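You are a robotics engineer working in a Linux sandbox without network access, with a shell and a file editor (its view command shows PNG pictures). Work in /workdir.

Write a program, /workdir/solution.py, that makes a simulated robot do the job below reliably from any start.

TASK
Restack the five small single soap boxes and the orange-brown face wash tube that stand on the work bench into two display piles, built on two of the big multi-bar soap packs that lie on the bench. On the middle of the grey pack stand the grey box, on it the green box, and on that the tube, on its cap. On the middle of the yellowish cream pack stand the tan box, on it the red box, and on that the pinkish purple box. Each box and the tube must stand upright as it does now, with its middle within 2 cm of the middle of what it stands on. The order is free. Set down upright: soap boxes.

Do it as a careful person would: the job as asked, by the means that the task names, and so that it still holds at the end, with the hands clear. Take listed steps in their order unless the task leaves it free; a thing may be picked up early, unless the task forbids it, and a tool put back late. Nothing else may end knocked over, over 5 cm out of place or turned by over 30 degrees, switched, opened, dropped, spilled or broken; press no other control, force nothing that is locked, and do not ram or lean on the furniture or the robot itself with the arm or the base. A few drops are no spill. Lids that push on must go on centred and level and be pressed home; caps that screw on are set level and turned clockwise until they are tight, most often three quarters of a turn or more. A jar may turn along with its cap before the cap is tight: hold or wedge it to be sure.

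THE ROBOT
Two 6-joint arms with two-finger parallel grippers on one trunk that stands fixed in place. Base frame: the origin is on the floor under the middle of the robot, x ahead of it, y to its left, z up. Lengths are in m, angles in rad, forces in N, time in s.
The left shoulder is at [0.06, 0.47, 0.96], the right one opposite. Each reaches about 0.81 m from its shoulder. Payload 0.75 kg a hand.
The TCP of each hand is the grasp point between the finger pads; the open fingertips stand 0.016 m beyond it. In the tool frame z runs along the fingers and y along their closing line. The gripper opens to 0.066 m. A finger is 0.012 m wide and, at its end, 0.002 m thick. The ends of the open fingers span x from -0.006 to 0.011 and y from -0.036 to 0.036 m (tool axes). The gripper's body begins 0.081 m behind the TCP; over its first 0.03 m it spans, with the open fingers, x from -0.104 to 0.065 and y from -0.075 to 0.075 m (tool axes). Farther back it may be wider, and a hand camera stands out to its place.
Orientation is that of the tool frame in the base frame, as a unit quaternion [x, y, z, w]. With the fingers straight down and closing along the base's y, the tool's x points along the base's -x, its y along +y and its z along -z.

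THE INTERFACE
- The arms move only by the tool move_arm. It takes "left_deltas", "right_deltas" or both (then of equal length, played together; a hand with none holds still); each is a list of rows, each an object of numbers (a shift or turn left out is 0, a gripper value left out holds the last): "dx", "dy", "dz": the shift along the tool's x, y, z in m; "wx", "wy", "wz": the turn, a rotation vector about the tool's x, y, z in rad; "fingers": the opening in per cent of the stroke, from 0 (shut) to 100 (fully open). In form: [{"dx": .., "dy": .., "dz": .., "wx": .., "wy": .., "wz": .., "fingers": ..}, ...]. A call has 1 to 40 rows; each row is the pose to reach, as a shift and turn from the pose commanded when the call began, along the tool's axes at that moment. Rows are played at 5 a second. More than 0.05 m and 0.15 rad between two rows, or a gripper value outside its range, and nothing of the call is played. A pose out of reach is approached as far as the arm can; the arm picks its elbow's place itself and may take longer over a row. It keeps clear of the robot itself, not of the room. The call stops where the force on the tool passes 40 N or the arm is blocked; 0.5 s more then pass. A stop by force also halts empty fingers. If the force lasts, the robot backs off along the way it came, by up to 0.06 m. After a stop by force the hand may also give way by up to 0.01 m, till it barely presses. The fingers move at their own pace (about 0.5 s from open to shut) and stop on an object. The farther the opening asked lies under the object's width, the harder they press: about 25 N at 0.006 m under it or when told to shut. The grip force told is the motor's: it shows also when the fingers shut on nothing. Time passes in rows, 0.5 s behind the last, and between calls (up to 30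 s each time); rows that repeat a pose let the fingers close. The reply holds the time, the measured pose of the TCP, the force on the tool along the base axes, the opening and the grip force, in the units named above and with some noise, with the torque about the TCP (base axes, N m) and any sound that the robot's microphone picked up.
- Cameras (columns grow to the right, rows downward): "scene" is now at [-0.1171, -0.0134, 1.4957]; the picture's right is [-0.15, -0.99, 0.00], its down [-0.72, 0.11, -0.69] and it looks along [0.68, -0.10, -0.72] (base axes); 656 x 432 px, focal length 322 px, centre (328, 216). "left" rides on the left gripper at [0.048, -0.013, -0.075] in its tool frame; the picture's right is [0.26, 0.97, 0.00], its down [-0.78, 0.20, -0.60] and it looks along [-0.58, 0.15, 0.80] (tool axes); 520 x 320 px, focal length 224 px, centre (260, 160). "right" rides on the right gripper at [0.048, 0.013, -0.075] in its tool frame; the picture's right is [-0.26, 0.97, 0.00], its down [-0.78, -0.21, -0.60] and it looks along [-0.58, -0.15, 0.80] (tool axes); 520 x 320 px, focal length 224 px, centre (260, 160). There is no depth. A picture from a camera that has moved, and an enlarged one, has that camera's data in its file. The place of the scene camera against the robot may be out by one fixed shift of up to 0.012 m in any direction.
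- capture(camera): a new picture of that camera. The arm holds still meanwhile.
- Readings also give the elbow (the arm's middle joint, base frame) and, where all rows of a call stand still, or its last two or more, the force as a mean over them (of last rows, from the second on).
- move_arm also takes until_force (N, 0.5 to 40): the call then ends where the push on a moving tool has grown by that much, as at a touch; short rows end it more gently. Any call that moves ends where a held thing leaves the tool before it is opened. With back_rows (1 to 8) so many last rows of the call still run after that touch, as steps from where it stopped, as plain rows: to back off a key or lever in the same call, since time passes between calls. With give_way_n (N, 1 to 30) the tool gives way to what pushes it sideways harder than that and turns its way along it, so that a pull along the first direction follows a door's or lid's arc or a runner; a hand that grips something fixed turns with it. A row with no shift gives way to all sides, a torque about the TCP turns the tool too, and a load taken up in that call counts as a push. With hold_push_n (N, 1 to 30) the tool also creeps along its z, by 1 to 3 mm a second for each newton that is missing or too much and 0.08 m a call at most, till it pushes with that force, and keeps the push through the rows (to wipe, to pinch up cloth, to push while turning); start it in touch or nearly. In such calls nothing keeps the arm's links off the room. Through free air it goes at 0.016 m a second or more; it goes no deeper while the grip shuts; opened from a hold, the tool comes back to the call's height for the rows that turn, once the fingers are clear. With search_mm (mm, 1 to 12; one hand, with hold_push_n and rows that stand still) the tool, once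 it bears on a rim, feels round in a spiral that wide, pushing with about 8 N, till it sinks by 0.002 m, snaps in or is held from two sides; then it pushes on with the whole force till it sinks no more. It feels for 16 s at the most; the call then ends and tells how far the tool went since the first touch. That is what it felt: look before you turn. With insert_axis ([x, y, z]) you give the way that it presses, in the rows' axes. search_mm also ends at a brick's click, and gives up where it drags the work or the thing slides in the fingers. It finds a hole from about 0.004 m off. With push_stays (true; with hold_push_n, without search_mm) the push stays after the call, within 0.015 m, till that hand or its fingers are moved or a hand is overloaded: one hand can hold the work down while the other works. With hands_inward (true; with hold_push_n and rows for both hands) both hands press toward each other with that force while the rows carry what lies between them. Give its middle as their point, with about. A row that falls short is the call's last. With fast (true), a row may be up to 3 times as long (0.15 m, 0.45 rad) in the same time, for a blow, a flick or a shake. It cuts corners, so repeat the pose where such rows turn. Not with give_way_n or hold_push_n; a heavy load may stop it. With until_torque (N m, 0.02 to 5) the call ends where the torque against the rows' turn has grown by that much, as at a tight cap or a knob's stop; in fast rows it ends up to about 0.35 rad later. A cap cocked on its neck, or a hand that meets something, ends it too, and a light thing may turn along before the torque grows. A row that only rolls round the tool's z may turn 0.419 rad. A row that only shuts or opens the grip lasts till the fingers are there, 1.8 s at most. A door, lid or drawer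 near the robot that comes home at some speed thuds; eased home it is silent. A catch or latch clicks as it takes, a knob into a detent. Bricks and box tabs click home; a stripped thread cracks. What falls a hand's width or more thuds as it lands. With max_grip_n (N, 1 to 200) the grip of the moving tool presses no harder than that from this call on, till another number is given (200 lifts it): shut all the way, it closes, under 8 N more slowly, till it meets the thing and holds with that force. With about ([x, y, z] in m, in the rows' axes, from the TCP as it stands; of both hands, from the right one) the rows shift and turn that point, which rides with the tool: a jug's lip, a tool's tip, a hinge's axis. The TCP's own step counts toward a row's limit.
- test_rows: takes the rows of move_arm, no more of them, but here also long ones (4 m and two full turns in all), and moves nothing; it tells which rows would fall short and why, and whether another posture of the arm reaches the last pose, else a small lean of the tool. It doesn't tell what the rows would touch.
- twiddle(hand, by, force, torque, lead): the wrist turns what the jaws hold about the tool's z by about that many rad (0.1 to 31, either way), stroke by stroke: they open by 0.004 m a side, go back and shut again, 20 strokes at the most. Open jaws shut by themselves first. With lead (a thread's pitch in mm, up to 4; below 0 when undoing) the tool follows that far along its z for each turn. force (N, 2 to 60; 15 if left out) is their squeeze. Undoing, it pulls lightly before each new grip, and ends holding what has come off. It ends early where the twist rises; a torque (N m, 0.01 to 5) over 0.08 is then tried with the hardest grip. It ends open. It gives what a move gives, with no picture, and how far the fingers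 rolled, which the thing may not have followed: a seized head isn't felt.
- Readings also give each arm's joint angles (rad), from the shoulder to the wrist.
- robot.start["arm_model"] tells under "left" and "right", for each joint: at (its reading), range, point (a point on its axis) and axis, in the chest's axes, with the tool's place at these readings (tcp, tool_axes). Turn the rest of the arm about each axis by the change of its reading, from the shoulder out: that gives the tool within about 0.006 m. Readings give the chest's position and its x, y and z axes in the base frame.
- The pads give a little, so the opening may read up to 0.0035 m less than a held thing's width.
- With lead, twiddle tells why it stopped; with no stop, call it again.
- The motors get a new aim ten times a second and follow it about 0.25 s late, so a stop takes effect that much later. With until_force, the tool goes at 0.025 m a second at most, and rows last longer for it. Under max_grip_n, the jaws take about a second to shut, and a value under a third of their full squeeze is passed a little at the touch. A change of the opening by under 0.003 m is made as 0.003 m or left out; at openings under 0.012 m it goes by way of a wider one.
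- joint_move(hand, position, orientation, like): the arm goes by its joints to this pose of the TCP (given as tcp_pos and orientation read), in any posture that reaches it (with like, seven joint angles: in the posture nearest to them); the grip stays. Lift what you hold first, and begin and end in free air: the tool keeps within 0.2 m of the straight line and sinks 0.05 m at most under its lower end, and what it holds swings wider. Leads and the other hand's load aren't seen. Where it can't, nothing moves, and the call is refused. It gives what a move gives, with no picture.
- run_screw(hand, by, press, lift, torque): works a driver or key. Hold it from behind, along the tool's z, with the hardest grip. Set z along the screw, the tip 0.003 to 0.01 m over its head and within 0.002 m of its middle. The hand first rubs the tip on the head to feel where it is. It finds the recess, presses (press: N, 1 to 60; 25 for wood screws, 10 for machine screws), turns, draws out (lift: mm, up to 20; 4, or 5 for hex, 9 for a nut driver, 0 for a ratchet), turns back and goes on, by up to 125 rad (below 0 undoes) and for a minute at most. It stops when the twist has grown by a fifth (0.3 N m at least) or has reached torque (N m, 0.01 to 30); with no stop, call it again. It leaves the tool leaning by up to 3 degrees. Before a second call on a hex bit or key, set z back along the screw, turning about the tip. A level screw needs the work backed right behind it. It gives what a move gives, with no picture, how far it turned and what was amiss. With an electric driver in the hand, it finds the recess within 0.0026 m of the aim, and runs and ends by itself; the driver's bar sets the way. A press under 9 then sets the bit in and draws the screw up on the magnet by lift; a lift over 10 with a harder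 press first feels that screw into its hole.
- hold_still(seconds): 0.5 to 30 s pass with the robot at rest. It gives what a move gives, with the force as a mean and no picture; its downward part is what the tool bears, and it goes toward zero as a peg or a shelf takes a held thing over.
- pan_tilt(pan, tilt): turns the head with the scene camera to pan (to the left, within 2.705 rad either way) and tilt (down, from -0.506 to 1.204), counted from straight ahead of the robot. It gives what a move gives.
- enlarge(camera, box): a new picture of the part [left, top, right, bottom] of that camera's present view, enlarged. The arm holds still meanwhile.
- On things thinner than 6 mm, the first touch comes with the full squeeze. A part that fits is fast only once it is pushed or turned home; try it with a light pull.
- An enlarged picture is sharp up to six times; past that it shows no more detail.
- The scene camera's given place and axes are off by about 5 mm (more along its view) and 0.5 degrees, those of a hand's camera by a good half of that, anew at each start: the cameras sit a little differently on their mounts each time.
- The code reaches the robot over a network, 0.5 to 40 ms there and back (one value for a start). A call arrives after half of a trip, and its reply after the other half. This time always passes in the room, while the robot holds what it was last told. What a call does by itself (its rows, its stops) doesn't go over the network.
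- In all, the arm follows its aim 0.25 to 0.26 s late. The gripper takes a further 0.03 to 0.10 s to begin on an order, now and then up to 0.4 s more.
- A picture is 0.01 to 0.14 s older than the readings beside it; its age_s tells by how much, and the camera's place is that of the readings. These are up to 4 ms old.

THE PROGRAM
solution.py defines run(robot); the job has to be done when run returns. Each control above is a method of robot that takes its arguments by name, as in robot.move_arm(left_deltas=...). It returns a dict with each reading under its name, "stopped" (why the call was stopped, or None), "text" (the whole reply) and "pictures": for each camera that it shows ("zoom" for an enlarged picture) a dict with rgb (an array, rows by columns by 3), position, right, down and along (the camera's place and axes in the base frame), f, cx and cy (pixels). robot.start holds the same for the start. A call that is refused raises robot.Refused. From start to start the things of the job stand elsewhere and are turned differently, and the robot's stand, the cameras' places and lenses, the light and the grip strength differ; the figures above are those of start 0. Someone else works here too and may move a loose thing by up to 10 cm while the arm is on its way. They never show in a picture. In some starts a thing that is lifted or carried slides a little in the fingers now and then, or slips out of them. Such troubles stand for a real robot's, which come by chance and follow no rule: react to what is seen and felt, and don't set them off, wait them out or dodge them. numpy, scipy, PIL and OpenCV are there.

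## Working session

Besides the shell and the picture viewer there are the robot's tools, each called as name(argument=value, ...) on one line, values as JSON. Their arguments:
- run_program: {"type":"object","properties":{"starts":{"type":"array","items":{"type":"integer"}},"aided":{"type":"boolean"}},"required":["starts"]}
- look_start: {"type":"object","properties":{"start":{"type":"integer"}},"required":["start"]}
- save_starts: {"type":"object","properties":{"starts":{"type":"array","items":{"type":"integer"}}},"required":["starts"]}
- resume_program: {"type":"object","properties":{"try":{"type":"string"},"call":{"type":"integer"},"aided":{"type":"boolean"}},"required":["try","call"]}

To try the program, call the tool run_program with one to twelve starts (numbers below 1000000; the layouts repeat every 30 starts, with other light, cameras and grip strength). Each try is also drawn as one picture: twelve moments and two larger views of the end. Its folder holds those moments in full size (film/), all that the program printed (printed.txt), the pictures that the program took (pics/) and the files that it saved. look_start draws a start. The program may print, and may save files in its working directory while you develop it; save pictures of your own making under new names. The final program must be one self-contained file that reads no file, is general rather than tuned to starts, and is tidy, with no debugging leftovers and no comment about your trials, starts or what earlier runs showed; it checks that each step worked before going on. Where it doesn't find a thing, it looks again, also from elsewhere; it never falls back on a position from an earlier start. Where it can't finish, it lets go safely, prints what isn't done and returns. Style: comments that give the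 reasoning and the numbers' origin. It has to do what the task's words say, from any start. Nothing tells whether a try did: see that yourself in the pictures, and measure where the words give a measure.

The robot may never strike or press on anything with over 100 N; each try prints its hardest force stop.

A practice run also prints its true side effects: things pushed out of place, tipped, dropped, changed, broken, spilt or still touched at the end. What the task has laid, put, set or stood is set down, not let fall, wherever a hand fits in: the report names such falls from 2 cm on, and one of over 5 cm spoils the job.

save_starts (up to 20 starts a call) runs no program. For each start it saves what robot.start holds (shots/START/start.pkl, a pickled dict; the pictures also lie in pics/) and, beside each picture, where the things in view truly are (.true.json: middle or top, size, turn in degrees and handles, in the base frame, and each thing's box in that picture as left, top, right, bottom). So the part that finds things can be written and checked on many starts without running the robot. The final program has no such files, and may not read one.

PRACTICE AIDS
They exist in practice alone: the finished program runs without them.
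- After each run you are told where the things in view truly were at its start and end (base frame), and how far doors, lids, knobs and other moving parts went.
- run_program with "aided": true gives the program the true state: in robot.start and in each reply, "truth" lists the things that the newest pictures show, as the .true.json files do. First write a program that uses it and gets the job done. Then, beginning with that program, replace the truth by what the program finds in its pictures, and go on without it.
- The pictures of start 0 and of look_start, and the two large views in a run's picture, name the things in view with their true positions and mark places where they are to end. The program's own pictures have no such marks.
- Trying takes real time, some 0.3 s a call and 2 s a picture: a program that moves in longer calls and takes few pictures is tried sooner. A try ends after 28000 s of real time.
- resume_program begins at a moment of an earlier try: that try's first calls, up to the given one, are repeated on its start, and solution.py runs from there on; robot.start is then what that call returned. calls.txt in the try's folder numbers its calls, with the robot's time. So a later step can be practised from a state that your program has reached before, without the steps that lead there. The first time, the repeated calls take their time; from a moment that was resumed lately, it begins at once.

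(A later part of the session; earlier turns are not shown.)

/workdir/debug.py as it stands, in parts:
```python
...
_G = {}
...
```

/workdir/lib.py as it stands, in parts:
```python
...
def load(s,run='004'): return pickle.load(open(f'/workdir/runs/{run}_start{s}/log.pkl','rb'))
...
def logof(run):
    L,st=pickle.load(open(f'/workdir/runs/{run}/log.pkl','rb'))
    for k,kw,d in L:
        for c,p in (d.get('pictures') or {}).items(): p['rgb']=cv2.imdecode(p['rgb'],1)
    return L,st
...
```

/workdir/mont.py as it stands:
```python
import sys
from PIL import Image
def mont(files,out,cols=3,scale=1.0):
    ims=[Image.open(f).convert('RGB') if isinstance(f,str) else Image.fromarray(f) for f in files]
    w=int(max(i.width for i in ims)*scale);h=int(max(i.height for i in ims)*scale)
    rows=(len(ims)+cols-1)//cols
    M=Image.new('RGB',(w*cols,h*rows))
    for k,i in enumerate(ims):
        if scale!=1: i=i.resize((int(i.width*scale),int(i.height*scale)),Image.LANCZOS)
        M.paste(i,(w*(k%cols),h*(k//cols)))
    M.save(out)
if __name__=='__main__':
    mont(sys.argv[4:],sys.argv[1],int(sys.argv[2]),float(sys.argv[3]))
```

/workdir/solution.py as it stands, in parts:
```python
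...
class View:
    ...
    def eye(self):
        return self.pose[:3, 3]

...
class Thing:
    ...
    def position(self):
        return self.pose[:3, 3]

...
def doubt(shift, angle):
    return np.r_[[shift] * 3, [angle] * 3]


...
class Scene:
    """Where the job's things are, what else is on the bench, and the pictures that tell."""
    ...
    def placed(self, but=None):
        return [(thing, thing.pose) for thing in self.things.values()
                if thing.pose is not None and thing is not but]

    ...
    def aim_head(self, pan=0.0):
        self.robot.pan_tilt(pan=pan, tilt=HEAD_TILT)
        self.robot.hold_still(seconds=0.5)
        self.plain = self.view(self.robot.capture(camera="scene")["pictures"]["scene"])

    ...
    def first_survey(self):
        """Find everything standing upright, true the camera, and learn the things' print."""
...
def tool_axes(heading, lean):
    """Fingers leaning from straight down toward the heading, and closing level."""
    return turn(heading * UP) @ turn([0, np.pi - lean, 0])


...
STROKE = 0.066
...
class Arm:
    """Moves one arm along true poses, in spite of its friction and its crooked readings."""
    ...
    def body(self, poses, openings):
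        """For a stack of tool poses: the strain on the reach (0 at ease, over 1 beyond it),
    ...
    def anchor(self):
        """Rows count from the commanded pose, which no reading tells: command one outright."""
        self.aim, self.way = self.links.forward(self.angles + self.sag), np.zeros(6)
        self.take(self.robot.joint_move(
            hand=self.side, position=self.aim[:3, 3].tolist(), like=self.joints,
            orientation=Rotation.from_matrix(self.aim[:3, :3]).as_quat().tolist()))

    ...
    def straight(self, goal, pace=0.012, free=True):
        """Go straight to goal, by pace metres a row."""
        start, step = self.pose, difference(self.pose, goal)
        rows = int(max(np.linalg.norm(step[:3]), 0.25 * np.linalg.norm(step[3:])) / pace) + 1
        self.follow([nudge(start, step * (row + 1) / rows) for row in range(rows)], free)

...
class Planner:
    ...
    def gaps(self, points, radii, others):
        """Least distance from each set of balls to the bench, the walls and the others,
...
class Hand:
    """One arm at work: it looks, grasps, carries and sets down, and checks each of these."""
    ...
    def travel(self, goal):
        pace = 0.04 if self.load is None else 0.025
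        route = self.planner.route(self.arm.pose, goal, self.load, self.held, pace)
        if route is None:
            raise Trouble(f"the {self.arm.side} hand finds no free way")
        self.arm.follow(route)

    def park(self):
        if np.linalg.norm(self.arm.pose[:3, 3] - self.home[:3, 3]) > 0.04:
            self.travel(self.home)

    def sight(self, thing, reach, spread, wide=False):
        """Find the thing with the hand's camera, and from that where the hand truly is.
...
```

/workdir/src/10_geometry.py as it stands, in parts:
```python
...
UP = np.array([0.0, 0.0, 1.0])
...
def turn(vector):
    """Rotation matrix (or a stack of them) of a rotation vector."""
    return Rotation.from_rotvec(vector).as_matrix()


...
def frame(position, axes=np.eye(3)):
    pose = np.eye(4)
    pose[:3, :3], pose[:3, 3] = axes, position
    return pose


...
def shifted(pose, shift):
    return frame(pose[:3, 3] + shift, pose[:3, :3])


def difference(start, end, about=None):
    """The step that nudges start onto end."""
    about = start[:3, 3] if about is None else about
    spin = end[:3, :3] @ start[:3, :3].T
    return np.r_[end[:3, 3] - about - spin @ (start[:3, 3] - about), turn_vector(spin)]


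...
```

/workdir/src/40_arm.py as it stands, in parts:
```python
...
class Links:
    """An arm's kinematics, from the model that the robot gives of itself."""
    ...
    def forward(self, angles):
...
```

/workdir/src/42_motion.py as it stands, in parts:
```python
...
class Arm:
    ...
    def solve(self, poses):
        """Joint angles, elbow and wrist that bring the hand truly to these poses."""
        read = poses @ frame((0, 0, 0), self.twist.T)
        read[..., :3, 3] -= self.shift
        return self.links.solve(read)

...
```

View /workdir/pics/a.png

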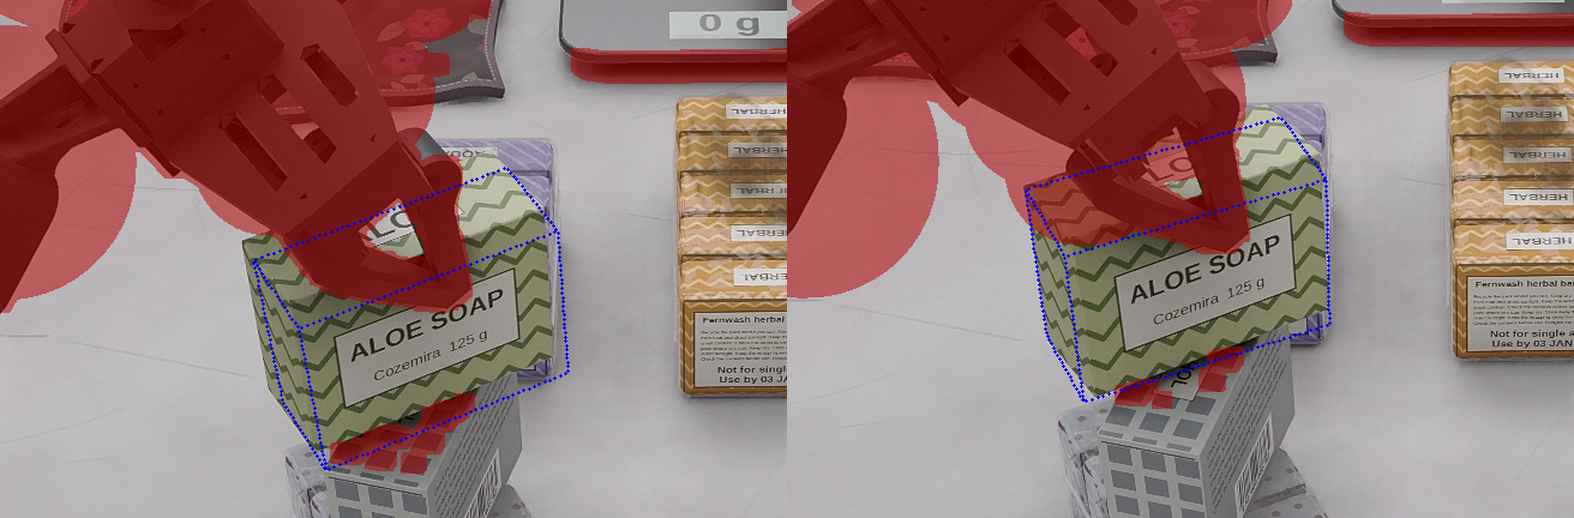

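```bash
cd /workdir; cat > t16.py <<'E'
from lib import *
import re,sys
np.set_printoptions(suppress=True,linewidth=200,precision=1)
run=sys.argv[1];L,st=logof(run)
K={h:Links(st['arm_model'][h],np.array([0,0,.96])) for h in('left','right')}
def rd(n,h):
    for k,kw,d in L[n-1::-1]:
        if h+'_tcp_pos' in d: return frame(d[h+'_tcp_pos'],Rotation.from_quat(d[h+'_orientation']).as_matrix()),d[h+'_joint angles']
for l in open(f'runs/{run}/printed.txt'):
    m=re.match(r'\s*(\d+).*sight (\w+).*twist \[(.*?)\] shift \[(.*?)\]',l)
    if m:
        n=int(m[1]);h=L[n-1][1]['camera'];H,q=rd(n,h);tw=np.array(m[3].split(),float);sh=np.array(m[4].split(),float)
        print(n,h,'q',np.degrees(np.delete(q,2)).round(),'tool',tw,'base',H[:3,:3]@tw,'shift',sh)
E
python t16.py 007_start1; python t8.py 2>/dev/null | cut -c1-12,47-90 | head -48
```

```text
23 left q [ 19.  -2. 112.  21.  65. -79.] tool [-0.8  3.4 -0.8] base [ 3.4 -0.5  1. ] shift [-10.4  -6.4  -6.8]
26 left q [ 25.   3. 105.  19.  66. -73.] tool [-1.   3.4 -1.1] base [ 3.4 -0.6  1.3] shift [-9.2 -8.2 -6.9]
28 left q [ 26.   6. 109.  20.  60. -74.] tool [-1.1  3.3 -1. ] base [ 3.3 -0.8  1.2] shift [-9.9 -8.3 -6.8]
30 left q [ 27.  11. 111.  22.  53. -76.] tool [-1.1  3.2 -0.7] base [ 3.2 -0.9  1. ] shift [-11.3  -8.8  -6.7]
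58 right q [ 68.  33.  62. -19.  86.  91.] tool [-1.8  0.3  0.3] base [ 1.8 -0.4  0.3] shift [-13.4  -3.8  -2.9]
63 right q [ 47.  26.  72.   9.  70. -45.] tool [-0.9 -1.   0.6] base [ 1.   1.  -0.3] shift [-8.9 -1.5 -0.7]
65 right q [ 49.  28.  74.   9.  66. -45.] tool [-0.7 -1.4  0.7] base [ 1.4  0.9 -0.5] shift [-10.2  -2.2  -1.1]
67 right q [ 50.  33.  75.   9.  61. -45.] tool [-0.5 -1.7  0.7] base [ 1.7  0.7 -0.5] shift [-11.1  -2.4  -1.4]
94 left q [ 32.  40.  49. -18.  99. 119.] tool [ 3.  -2.9 -3.2] base [ 2.7 -4.   2.1] shift [-11.6  -6.1   0.9]
98 left q [ 30.  39.  55. -23.  97. -64.] tool [ 1.8 -2.  -1.2] base [-1.9  1.2  1.9] shift [-3.  -5.2  4.1]
100 left q [ 30.  36.  66. -22.  89. -60.] tool [ 1.3 -1.6 -0.5] base [-1.6  1.   1. ] shift [-4.8 -7.7  3.4]
102 left q [ 27.  37.  71. -22.  83. -58.] tool [ 1.  -0.9  0.1] base [-0.9  1.   0.3] shift [ -7.9 -10.5   2.3]
0 l  -4.4  -ll:   6.2  -7.8   2.3 | -1.7 -2.3 -0.1 [-0.1
0 l   1.8  -ll:   2.4  -7.7  24.9 |  0.1  0.9 -0.8 [0.4 
0 r   7.9   ll:   5.6  -1.8   5.8 | -0.2 -3.3  1.5 [0.6 
1 l   3.6   ll:   2.0   3.6  -5.3 | -0.6  4.1 -2.5 [ 0.1
1 l   3.5  -ll:  -0.7   0.6  -0.6 | -0.1  0.6 -0.4 [-0.1
1 r   5.1   ll:   0.5   3.0  -2.1 |  1.6 -1.6  0.5 [0.8 
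1 r   7.3  -ll:   1.2   5.4  -6.6 |  2.3 -0.6 -0.2 [0.8 
2 l  -7.7  -ll:  -0.8   1.3   0.1 |  0.1  1.1  1.9 [0.4 
2 r   3.5  -ll:   1.2  -1.7  -0.5 | -1.1 -0.3  2.5 [0.7 
2 r   4.0   ll:  -0.9   0.6  -0.8 | -0.9 -0.5  1.7 [0.6 
3 l  -5.8   ll:  -4.4   1.6  -2.2 |  1.7  1.5  2.3 [-0.4
3 r  -3.5  -ll:  -6.0  11.1   3.4 |  2.5  2.6 -1.7 [ 0.4
3 r   7.1  -ll:   6.1  -5.2   7.6 |  0.9 -1.0 -3.7 [0.8 
4 l   5.5  -ll:   1.4   1.1  -0.9 | -0.1  0.3 -1.4 [0.4 
4 r   3.5   ll:  -2.5   7.1   2.1 |  1.4 -1.8  5.5 [0.6 
5 l   1.9   ll:   1.5  -1.3   1.5 | -2.7  3.5  5.5 [0.8 
5 l  -2.2  -ll:  -2.4  -0.1  -0.3 |  1.7  0.2  1.1 [ 0. 
5 r   1.0  -ll:   0.5  -0.6   4.3 | -0.4  0.3  0.1 [ 0. 
6 l   0.2  -ll:  -1.4   1.8  -2.1 |  1.8  3.5  0.7 [ 0.2
6 l  -4.3  -ll:  -2.6  -4.6  -9.7 |  1.5  4.9 -1.2 [0.7 
6 r   2.7   ll:   1.3   2.0  -1.8 |  0.8 -1.6  1.3 [ 0.7
7 l -11.6   ll:  -4.6   5.8   4.6 |  2.6 -1.9 -0.4 [0.4 
7 r   1.3  -ll:  -0.1  -2.5  -3.3 |  1.3  2.0 -1.7 [0.7 
8 l   5.3  -ll:  -0.5  -7.7  12.4 | -1.1  0.8 -3.2 [-0. 
8 l   2.0   ll:   1.6   2.1   3.8 | -2.4 -0.5 -2.3 [0.7 
8 r  -1.2   ll:  19.6  -5.2   0.6 | -4.5  1.7 -1.5 [0.3 
8 r  -0.7   ll:  -2.6   2.0  -7.3 | -0.2  3.6 -1.8 [0.6 
9 l   3.3   ll:  -0.0   0.7  -3.9 |  1.4  1.6  3.4 [0.7 
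9 l  -2.0  -ll:  -3.5   3.0  -8.2 |  1.8  0.1  3.5 [0.6 
9 r   2.6  -ll:  -1.1   1.2  -5.1 |  1.2  2.8 -1.4 [0.8 
9 r  -0.9  -ll:   4.3  -0.5  -4.7 | -2.2  2.6 -1.0 [ 0.6
10 l -12.4 -all:  -8.3  -5.9  -0.3 | -3.3 -2.9  5.0 [ 0.
10 r   1.5  all:   2.1  -6.3  -1.1 | -1.6 -0.4  0.5 [0.8
10 r   1.4  all:   2.0  -4.5  -1.3 | -1.6 -1.0  0.3 [0.8
11 l   4.8  all:   0.9   2.3  -0.6 |  0.9  2.7  2.1 [0.2
11 l  -0.8  all:  -1.0  -3.3  -5.1 |  2.3  1.0  2.0 [0.7
11 r  -1.8  all:  -4.1  -1.0  -1.3 | -0.8  0.7 -0.5 [0.9
```

```bash
cd /workdir; cat > exp3.py <<'E'


def run(robot):
    scene = Scene(robot, [Arm(robot, side) for side in ("left", "right")])
    hands = [Hand(arm, scene) for arm in scene.arms]
    for hand in hands:
        hand.arm.anchor()
        hand.arm.straight(hand.home, 0.03)
    scene.aim_head()
    scene.first_survey()
    rng = np.random.default_rng(1); out = []
    for hand in hands:
        arm = hand.arm; sg = 1 if arm.side == 'left' else -1
        ts = [t for t in scene.things.values() if sg * t.position[1] > -0.15 and not t.is_tube]
        n = 0
        while n < 18:
            t = ts[n % len(ts)]
            P = frame(t.position, tool_axes(sg * rng.uniform(-1.9, 0.9), rng.uniform(0.1, 0.9))) @ frame((0.035, 0, -rng.uniform(.11, .2)))
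            st, pts, rad = arm.body(P[None], STROKE); g = hand.planner.gaps(pts, rad, scene.placed())
            if st[0] > .9 or g[0][0] < .045 or g[1][0] < .02: continue
            n += 1
            try:
                hand.travel(P); arm.twist = np.eye(3); hand.sight(t, 0.04, doubt(0.02, 0.07), True)
                out.append((arm.side, arm.read, arm.pose, arm.joints, _G['ag']))
            except Trouble: pass
        hand.park()
    _pk.dump(out, open('pairs.pkl', 'wb'))
E
cat src/[1-6]*.py exp3.py debug.py > solution.py; echo "_FLAGS=''" >> solution.py
```

```text
(no output)
```

run_program(starts=[1,5], aided=true)

```text
start 1: the program ran to its end; ended at 205 s after 92 calls; force stops 0; side effects: none; picture: runs/008_start1/film.png
truly, at the start (base frame, m): menthol soap box middle [0.385, 0.236, 0.882], turned 90.0 degrees; dusty rose soap pack middle [0.476, 0.096, 0.879], turned 117.0 degrees; shea soap box middle [0.388, -0.039, 0.882], turned 90.0 degrees; dusty lemon soap pack middle [0.5, -0.134, 0.878], turned 3.0 degrees; aloe soap box middle [0.528, 0.317, 0.882], turned 90.0 degrees; tulsi soap box middle [0.4, -0.205, 0.882], turned 90.0 degrees; honey soap box middle [0.4, -0.32, 0.882], turned 90.0 degrees; clay face wash tube middle [0.528, 0.401, 0.935], turned -170.0 degrees; dusty aqua soap pack middle [0.67, 0.1, 0.878], turned 90.0 degrees
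truly, at the end (base frame, m): menthol soap box middle [0.385, 0.236, 0.882], turned 90.0 degrees; dusty rose soap pack middle [0.476, 0.096, 0.879], turned 117.0 degrees; shea soap box middle [0.388, -0.039, 0.882], turned 90.0 degrees; dusty lemon soap pack middle [0.5, -0.134, 0.878], turned 3.0 degrees; aloe soap box middle [0.528, 0.317, 0.882], turned 90.0 degrees; tulsi soap box middle [0.4, -0.205, 0.882], turned 90.0 degrees; honey soap box middle [0.4, -0.32, 0.882], turned 90.0 degrees; clay face wash tube middle [0.528, 0.401, 0.935], turned -170.0 degrees; self-inking stamp middle [0.62, -0.37, 0.894], turned -90.0 degrees
truly, parts that move: stamp's sprung foot slides from 0 (shut) to 12 (open) mm: -0 at the start, -0 to -0 on the way, -0 at the end; scan key slides from 0 (shut) to 2 (open) mm: -0 at the start, -0 to -0 on the way, -0 at the end; kitchen scale tare button slides from 0 (shut) to 2 (open) mm: -0 at the start, -0 to -0 on the way, -0 at the end; print key slides from 0 (shut) to 2 (open) mm: -0 at the start, -0 to -0 on the way, -0 at the end
ift [ -9.7 -12.7  -7.1]
 52 108.4   sight green box [2.3 2.1 13.9|0.1 -4.4 0.3] m0.82 a114 o0.73 twist [ 2.  -3.4 -1.9] shift [ -7.4 -10.6   6.8]
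 54 114.3   sight cream pack [-1.3 -2.5 -9.9|1.7 -1.9 2.3] m0.72 a165 o0.61 twist [-3.2  0.9 -0.8] shift [ -8.8 -13.2  -3.1]
 57 123.7   sight red box [-8.4 -4.0 -3.9|1.6 -1.7 -0.6] m0.63 a71 o0.94 twist [ 1.  -2.2  0.2] shift [-8.4 -4.  -3.9]
 59 128.3   sight purple box [-1.7 -2.0 0.9|1.6 -1.3 0.1] m0.78 a90 o0.95 twist [-1.8 -1.   0.2] shift [-10.1  -5.9  -3.1]
 61 132.6   sight tan box [-0.1 4.0 1.6|2.0 -0.9 -0.4] m0.86 a33 o0.89 twist [ 0.5 -2.2  0.4] shift [-10.1  -2.   -1.5]
 63 135.8   sight cream pack [-0.6 -2.0 0.2|2.0 -1.2 0.2] m0.79 a176 o0.69 twist [-1.2 -1.9  0.4] shift [-10.7  -4.   -1.3]
 65 139.8   sight grey pack [-0.4 0.1 4.2|1.7 -0.6 -0.7] m0.61 a109 o0.70 twist [ 0.6 -1.7  0.6] shift [-11.1  -3.9   2.9]
 67 144.4   sight red box [-1.8 -0.0 -5.4|2.0 -0.7 0.4] m0.89 a90 o1.00 twist [-1.8 -1.   0.5] shift [-12.9  -3.9  -2.5]
 69 148.1   sight purple box [2.9 -1.9 -0.6|1.5 -1.0 0.2] m0.75 a90 o0.92 twist [-1.8 -0.2  0.1] shift [-10.   -5.8  -3.1]
 71 153.0   sight tan box [-2.4 1.5 -0.4|1.5 0.3 1.1] m0.61 a91 o0.85 twist [-1.7  0.8  0.1] shift [-12.3  -4.3  -3.5]
 73 159.6   sight cream pack [2.9 0.1 4.2|0.8 -1.3 -1.3] m0.69 a105 o0.82 twist [ 1.6 -0.9  0.6] shift [-9.4 -4.2  0.7]
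 75 163.0   sight grey pack [-0.5 1.5 0.2|1.9 -0.6 -0.7] m0.74 a198 o0.72 twist [ 0.5 -2.   0.5] shift [-9.9 -2.7  0.9]
 77 167.7   sight red box [-1.7 -1.1 -3.5|1.8 -1.1 0.0] m0.88 a90 o1.04 twist [-1.6 -1.4  0.4] shift [-11.5  -3.8  -2.6]
 79 171.6   sight purple box [-0.9 -1.1 -1.1|1.6 -0.4 0.3] m0.82 a113 o0.85 twist [-1.4  1.   0.2] shift [-12.5  -4.9  -3.7]
 81 175.3   sight tan box [-1.0 0.9 0.7|1.7 -0.3 0.7] m0.81 a90 o0.88 twist [-1.8  0.4  0.2] shift [-13.5  -4.   -3. ]
 83 181.3   sight cream pack [3.8 -4.9 1.5|-0.2 -1.0 -2.1] m0.47 a216 o0.78 twist [ 2.2 -0.2  0.6] shift [-9.7 -8.9 -1.5]
 85 186.6   sight grey pack [-1.0 6.6 1.0|2.1 -0.6 -0.0] m0.74 a128 o0.67 twist [-1.  -2.   0.3] shift [-10.7  -2.2  -0.5]
 87 191.2   sight red box [0.7 -0.6 -3.5|1.6 -1.7 -0.6] m0.84 a54 o0.92 twist [ 1.9 -1.4  0.2] shift [-10.   -2.8  -4. ]
 89 195.9   sight purple box [-0.5 -2.2 1.3|1.9 -0.9 0.5] m0.88 a90 o0.95 twist [-1.9 -0.9  0.4] shift [-10.5  -5.1  -2.7]
 91 199.7   sight tan box [-2.4 1.1 0.1|1.9 -0.4 0.4] m0.88 a90 o0.95 twist [-2.  -0.2  0.2] shift [-12.9  -3.9  -2.5]
 92 204.6 real 190 s, cpu 26 s, pictures 49

start 5: the program ran to its end; ended at 108 s after 56 calls; force stops 0; side effects: none; picture: runs/008_start5/film.png
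truly, at the start (base frame, m): menthol soap box middle [0.384, 0.073, 0.882], turned 90.0 degrees; dusty rose soap pack middle [0.497, -0.039, 0.879], turned 121.0 degrees; shea soap box middle [0.308, -0.195, 0.882], turned 90.0 degrees; dusty lemon soap pack middle [0.5, -0.17, 0.878], turned 90.0 degrees; aloe soap box middle [0.354, 0.197, 0.882], turned 90.0 degrees; tulsi soap box middle [0.515, -0.344, 0.882], turned 90.0 degrees; honey soap box middle [0.385, -0.48, 0.882], turned 90.0 degrees; clay face wash tube middle [0.444, 0.366, 0.935], turned -105.0 degrees; shelf care card middle [0.62, -0.32, 0.85], turned -90.0 degrees
truly, at the end (base frame, m): menthol soap box middle [0.384, 0.073, 0.882], turned 90.0 degrees; dusty rose soap pack middle [0.497, -0.039, 0.879], turned 121.0 degrees; shea soap box middle [0.308, -0.195, 0.882], turned 90.0 degrees; dusty lemon soap pack middle [0.5, -0.17, 0.878], turned 90.0 degrees; aloe soap box middle [0.354, 0.197, 0.882], turned 90.0 degrees; tulsi soap box middle [0.515, -0.344, 0.882], turned 90.0 degrees; honey soap box middle [0.385, -0.48, 0.882], turned 90.0 degrees; clay face wash tube middle [0.444, 0.366, 0.935], turned -105.0 degrees; dusty aqua soap pack middle [0.67, 0.0, 0.878], turned 90.0 degrees
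truly, parts that move: kitchen scale tare button slides from 0 (shut) to 2 (open) mm: -0 at the start, -0 to -0 on the way, -0 at the end; spray bottle trigger turns from 0 (shut) to 20 (open) degrees: -0 at the start, -0 to -0 on the way, -0 at the end
2.3 -6.7|2.9 -5.4 -4.1] m0.53 a143 o0.63 twist [-1.6  3.6  6.2] shift [11.8 -6.9 -4. ]
 26  33.3   sight grey box [2.7 -1.6 5.7|1.7 -4.7 -6.3] m0.86 a90 o0.89 twist [-2.2 -2.9  7.2] shift [14.5 -8.5  1.7]
 28  37.0   sight green box [3.6 7.4 -3.3|3.0 -4.2 -5.6] m0.89 a33 o0.89 twist [-3.3  1.7  6.7] shift [18.1 -1.1 -1.6]
 30  40.2   sight grey pack [-7.4 -8.4 1.8|2.8 -5.8 -4.7] m0.55 a162 o0.75 twist [-3.3  0.   7.3] shift [10.6 -9.5  0.2]
 32  43.6   sight grey box [5.2 3.5 -1.3|1.9 -4.9 -5.5] m0.90 a33 o0.84 twist [-3.8 -0.5  6.5] shift [15.9 -6.  -1.1]
 34  46.6   sight green box [2.2 0.9 2.0|2.3 -4.6 -6.0] m0.79 a90 o0.92 twist [-2.5 -2.9  6.9] shift [18.1 -5.2  0.9]
 36  51.4   sight grey pack [-5.6 -4.3 -4.9|2.3 -5.4 -3.7] m0.58 a167 o0.70 twist [-2.6  3.1  5.6] shift [12.5 -9.4 -4. ]
 38  57.2   sight grey box [0.9 -0.9 7.4|1.8 -4.7 -6.2] m0.90 a90 o0.90 twist [-0.1 -3.9  7. ] shift [ 13.4 -10.3   3.4]
 40  60.5   sight green box [3.7 3.1 1.1|2.4 -4.9 -6.4] m0.78 a90 o0.94 twist [-0.7 -3.2  7.7] shift [17.1 -7.2  4.5]
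 42  65.3   sight grey pack [-7.8 3.1 -7.7|3.5 -5.7 -4.7] m0.54 a158 o0.60 twist [-2.   3.   7.3] shift [ 9.3 -4.1 -3.1]
 44  71.0   sight grey box [4.2 -5.6 6.3|1.4 -3.9 -5.8] m0.90 a90 o0.86 twist [ 2.  -3.7  5.7] shift [13.6 -9.7  3.2]
 46  76.1   sight green box [5.1 6.0 -3.7|2.6 -4.0 -5.8] m0.87 a56 o0.90 twist [-4.   1.1  6.3] shift [18.7 -3.7 -0.5]
 48  81.8   sight grey pack [-13.9 -11.8 8.2|3.1 -4.0 -6.4] m0.59 a106 o0.69 twist [ 3.1 -3.6  6.7] shift [  4.7 -15.5   7.7]
 50  87.2   sight grey box [9.7 13.9 -8.0|3.4 -5.1 -5.9] m0.77 a48 o0.66 twist [-2.2  1.2  8.1] shift [14.5 -1.6 -0.4]
 52  94.6   sight green box [2.4 -6.1 2.6|1.5 -3.5 -6.5] m0.83 a109 o0.87 twist [ 3.4 -2.8  6. ] shift [16.9 -7.8  2.3]
 54 100.9   sight grey pack [-4.1 -1.3 -5.3|2.7 -5.4 -3.8] m0.60 a185 o0.68 twist [-2.1  3.5  5.8] shift [12.8 -9.1 -3.1]
 56 107.7   sight grey box [-5.2 -5.5 8.7|2.4 -2.6 -6.6] m0.79 a90 o0.80 twist [ 4.6 -2.6  5.3] shift [  7.6 -14.5   5.6]
 56 107.7 Traceback (most recent call last):
  File "solution.py", line 1351, in run
    try: _run(R)
         ~~~~^^^
  File "solution.py", line 1283, in run
    hand.park()
    ~~~~~~~~~^^
  File "solution.py", line 1160, in park
    self.travel(self.home)
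    ~~~~~~~~~~~^^^^^^^^^^^
  File "solution.py", line 1155, in travel
    raise Trouble(f"the {self.arm.side} hand finds no free way")
<run_path>.Trouble: the left hand finds no free way

 56 107.7 real 107 s, cpu 18 s, pictures 32
```

```bash
cd /workdir; cat > t17.py <<'E'
from lib import *
np.set_printoptions(suppress=True,linewidth=200,precision=1)
for run,side in(('008_start1','left'),('008_start1','right'),('008_start5','left')):
    L,st=logof(run);K=Links(st['arm_model'][side],np.array([0,0,.96]))
    try: P=[p for p in pickle.load(open(f'runs/{run}/pairs.pkl','rb')) if p[0]==side];R=np.array([p[1] for p in P]);T=np.array([p[2] for p in P])
    except FileNotFoundError:
        import re;R=[];T=[]
        for l in open(f'runs/{run}/printed.txt'):
            m=re.match(r'\s*(\d+).*sight (\w+).*twist \[(.*?)\] shift \[(.*?)\]',l)
            if m:
                d=L[int(m[1])-2][2];H=frame(d[side+'_tcp_pos'],Rotation.from_quat(d[side+'_orientation']).as_matrix());R.append(H)
                T.append(frame(H[:3,3]+np.array(m[4].split(),float)/1e3,H[:3,:3]@turn(np.radians(np.array(m[3].split(),float)))))
        R=np.array(R);T=np.array(T)
    Q=K.solve(R)[0];E=np.array([difference(r,t) for r,t in zip(R,T)]);print(run,side,len(R))
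    def rep(n,res): res=np.array(res);print('  ',n.ljust(14),'pos',res[:,:3].std(0)*1e3,'rot',np.degrees(res[:,3:].std(0)).round(2).tolist())
    rep('base',E)
    F={'swing':[turn(q[0]*UP) for q in Q],'fore':[turn(q[0]*UP)@turn([0,q[1]+q[2],0]) for q in Q],'wrist':[r[:3,:3]@turn(-q[5]*UP) for r,q in zip(R,Q)],'tool':R[:,:3,:3]}
    for n,f in F.items(): rep(n,[np.r_[e[:3],e[3:]@a] for e,a in zip(E,f)])
    def res(x): return np.array([difference(shifted(K.forward(q+x[:6])@frame(x[9:12]),x[6:9]),t) for q,t in zip(Q,T)])
    r=least_squares(lambda x:np.r_[(res(x)*[1,1,1,.2,.2,.2]).ravel(),x[9:]*.3],np.zeros(12));rep('joints',res(r.x));print('     dq',np.degrees(r.x[:6]),r.x[6:]*1e3)
    if side=='left':
        for q,e in zip(Q,E): print('      ',np.degrees(q).round(),e[:3]*1e3,np.degrees(e[3:]))
E
python t17.py
```

```text
008_start1 left 17
   base           pos [1.6 3.5 4.6] rot [1.56, 1.21, 1.04]
   swing          pos [1.6 3.5 4.6] rot [0.67, 1.32, 1.04]
   fore           pos [1.6 3.5 4.6] rot [0.7, 1.32, 0.69]
   wrist          pos [1.6 3.5 4.6] rot [0.51, 0.55, 0.97]
   tool           pos [1.6 3.5 4.6] rot [2.07, 2.72, 0.97]
   joints         pos [0.5 0.5 0.9] rot [0.3, 0.2, 0.12]
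     dq [-1.   0.3 -0.   4.  -0.7 -3.6] [-14.9 -10.3   0.6  -2.    2.3   3. ]
       [-38.  16.  82.  20.  80. -84.] [-8.1 -6.   2.1] [ 1.5 -3.9  1.8]
       [-39.  38.  58. -31.  58.  58.] [-11.9 -12.9  -6.1] [ 3.3 -0.5  1.6]
       [-55.  29.  51.  16.  93. -70.] [-8.1 -7.7 -0.2] [ 0.7 -3.9  2.7]
       [-26.  -4.  95.  -4.  86.  55.] [-5.8 -6.3 -3.5] [ 3.4 -1.6  2.5]
       [-84.  40.  60.  48.  81. -96.] [-11.1 -14.4   6.8] [-2.5 -3.6  0. ]
       [-29.  20.  72.  10.  88. -73.] [-9.6 -3.1  0.2] [ 2.2 -3.1  2.3]
       [-59.  38.  55.  12.  57. -20.] [ -9.1 -13.5  -0.7] [ 0.1 -2.4  1.6]
       [-64.  -1. 118.  47.  41. -78.] [-10.4 -16.2   3.5] [-1.2 -2.3 -0.8]
       [-24. -23. 129. -12.  52.  32.] [-7.1 -5.9 -3.4] [ 2.3 -0.8  1.1]
       [-49.  32.  55. -13.  82.  43.] [ -8.6 -12.1  -7.3] [ 2.5 -2.6  2.8]
       [ -53.   18.   88.   44.   82. -106.] [ -7.2 -11.7   7.8] [-0.2 -4.7  0.1]
       [-51.  40.  48.  -4.  65.  16.] [ -9.2 -13.5  -3.4] [ 1.5 -2.1  2.4]
       [-47.   3.  99.   6.  52. -19.] [ -7.7 -11.2  -1.8] [ 1.  -2.5  1.4]
       [ -64.   10.   86.   24.   91. -111.] [-6.7 -9.1  3.1] [-0.  -4.6  1.6]
       [-45.  26.  65. -16.  76.  59.] [ -9.7 -12.7  -7.1] [ 2.7 -2.4  2.6]
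       [-48.  13.  92.  40.  76. -99.] [ -7.4 -10.6   6.8] [ 0.1 -4.4  0.3]
       [-50.  36.  52.  -6.  64.  18.] [ -8.8 -13.2  -3.1] [ 1.7 -1.9  2.3]
008_start1 right 18
   base           pos [1.4 1.5 1.8] rot [0.53, 0.48, 0.74]
   swing          pos [1.4 1.5 1.8] rot [0.3, 0.33, 0.74]
   fore           pos [1.4 1.5 1.8] rot [0.75, 0.33, 0.2]
   wrist          pos [1.4 1.5 1.8] rot [0.22, 0.2, 0.16]
   tool           pos [1.4 1.5 1.8] rot [1.45, 0.98, 0.16]
   joints         pos [0.6 0.6 0.9] rot [0.2, 0.2, 0.12]
     dq [ 0.  -0.5  0.5  0.5 -1.9  0.2] [-13.8  -7.9  -4.2  -1.6  -0.9   0.7]
008_start5 left 18
   base           pos [3.7 3.7 3.3] rot [0.64, 0.89, 0.95]
   swing          pos [3.7 3.7 3.3] rot [0.8, 1.63, 0.95]
   fore           pos [3.7 3.7 3.3] rot [0.88, 1.63, 0.99]
   wrist          pos [3.7 3.7 3.3] rot [0.5, 0.7, 0.76]
   tool           pos [3.7 3.7 3.3] rot [2.7, 2.75, 0.76]
   joints         pos [0.6 0.9 1.4] rot [0.18, 0.11, 0.09]
     dq [-1.7 -0.1  0.4  3.8 -2.   4.1] [12.4 -2.1 -1.2 -1.  -0.3 -2.3]
       [ -62.   15.   84.   19.   88. -107.] [16.4 -9.2  2.6] [ 1.5 -2.9 -6.7]
       [-28.  44.  47. -35.  78.  73.] [11.8 -6.9 -4. ] [ 2.8 -5.4 -4.1]
       [-53.   8.  89.   3.  68. -24.] [14.5 -8.5  1.7] [ 1.8 -4.7 -6.3]
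       [-25. -12. 108. -14.  76.  46.] [18.1 -1.1 -1.6] [ 3.  -4.2 -5.7]
       [-42.  21.  71. -15.  63.  20.] [10.6 -9.5  0.2] [ 2.8 -5.8 -4.7]
       [-44.   7.  82.  -8.  81.  14.] [15.9 -6.  -1.1] [ 1.9 -4.8 -5.5]
       [-45. -12. 108.  -0.  73. -25.] [18.1 -5.2  0.9] [ 2.3 -4.6 -6. ]
       [-29.  45.  36. -31.  90.  61.] [12.5 -9.4 -4. ] [ 2.3 -5.3 -3.7]
       [-63.   5.  89.  15.  71. -58.] [ 13.4 -10.3   3.4] [ 1.8 -4.7 -6.2]
       [-55. -29. 129.  13.  58. -40.] [17.1 -7.2  4.5] [ 2.4 -4.8 -6.4]
       [-30.  27.  79. -40.  58.  65.] [ 9.3 -4.1 -3.1] [ 3.5 -5.6 -4.7]
       [-66.  23.  61.  17.  91. -89.] [13.6 -9.7  3.2] [ 1.5 -3.9 -5.7]
       [-34.  -5.  96.  -3.  84.  39.] [18.7 -3.7 -0.5] [ 2.5 -4.  -5.9]
       [-72.  45.  51.  45.  73. -93.] [  4.7 -15.5   7.7] [ 3.1 -4.1 -6.4]
       [-31.  -8. 116. -24.  49.  48.] [14.5 -1.6 -0.4] [ 3.4 -5.1 -5.8]
       [ -59.    9.   86.   14.   86. -114.] [16.9 -7.8  2.3] [ 1.4 -3.5 -6.4]
       [-28.  46.  35. -32.  88.  68.] [12.8 -9.1 -3.1] [ 2.7 -5.4 -3.7]
       [ -85.   33.   70.   47.   92. -118.] [  7.6 -14.5   5.6] [ 2.3 -2.5 -6.6]
```

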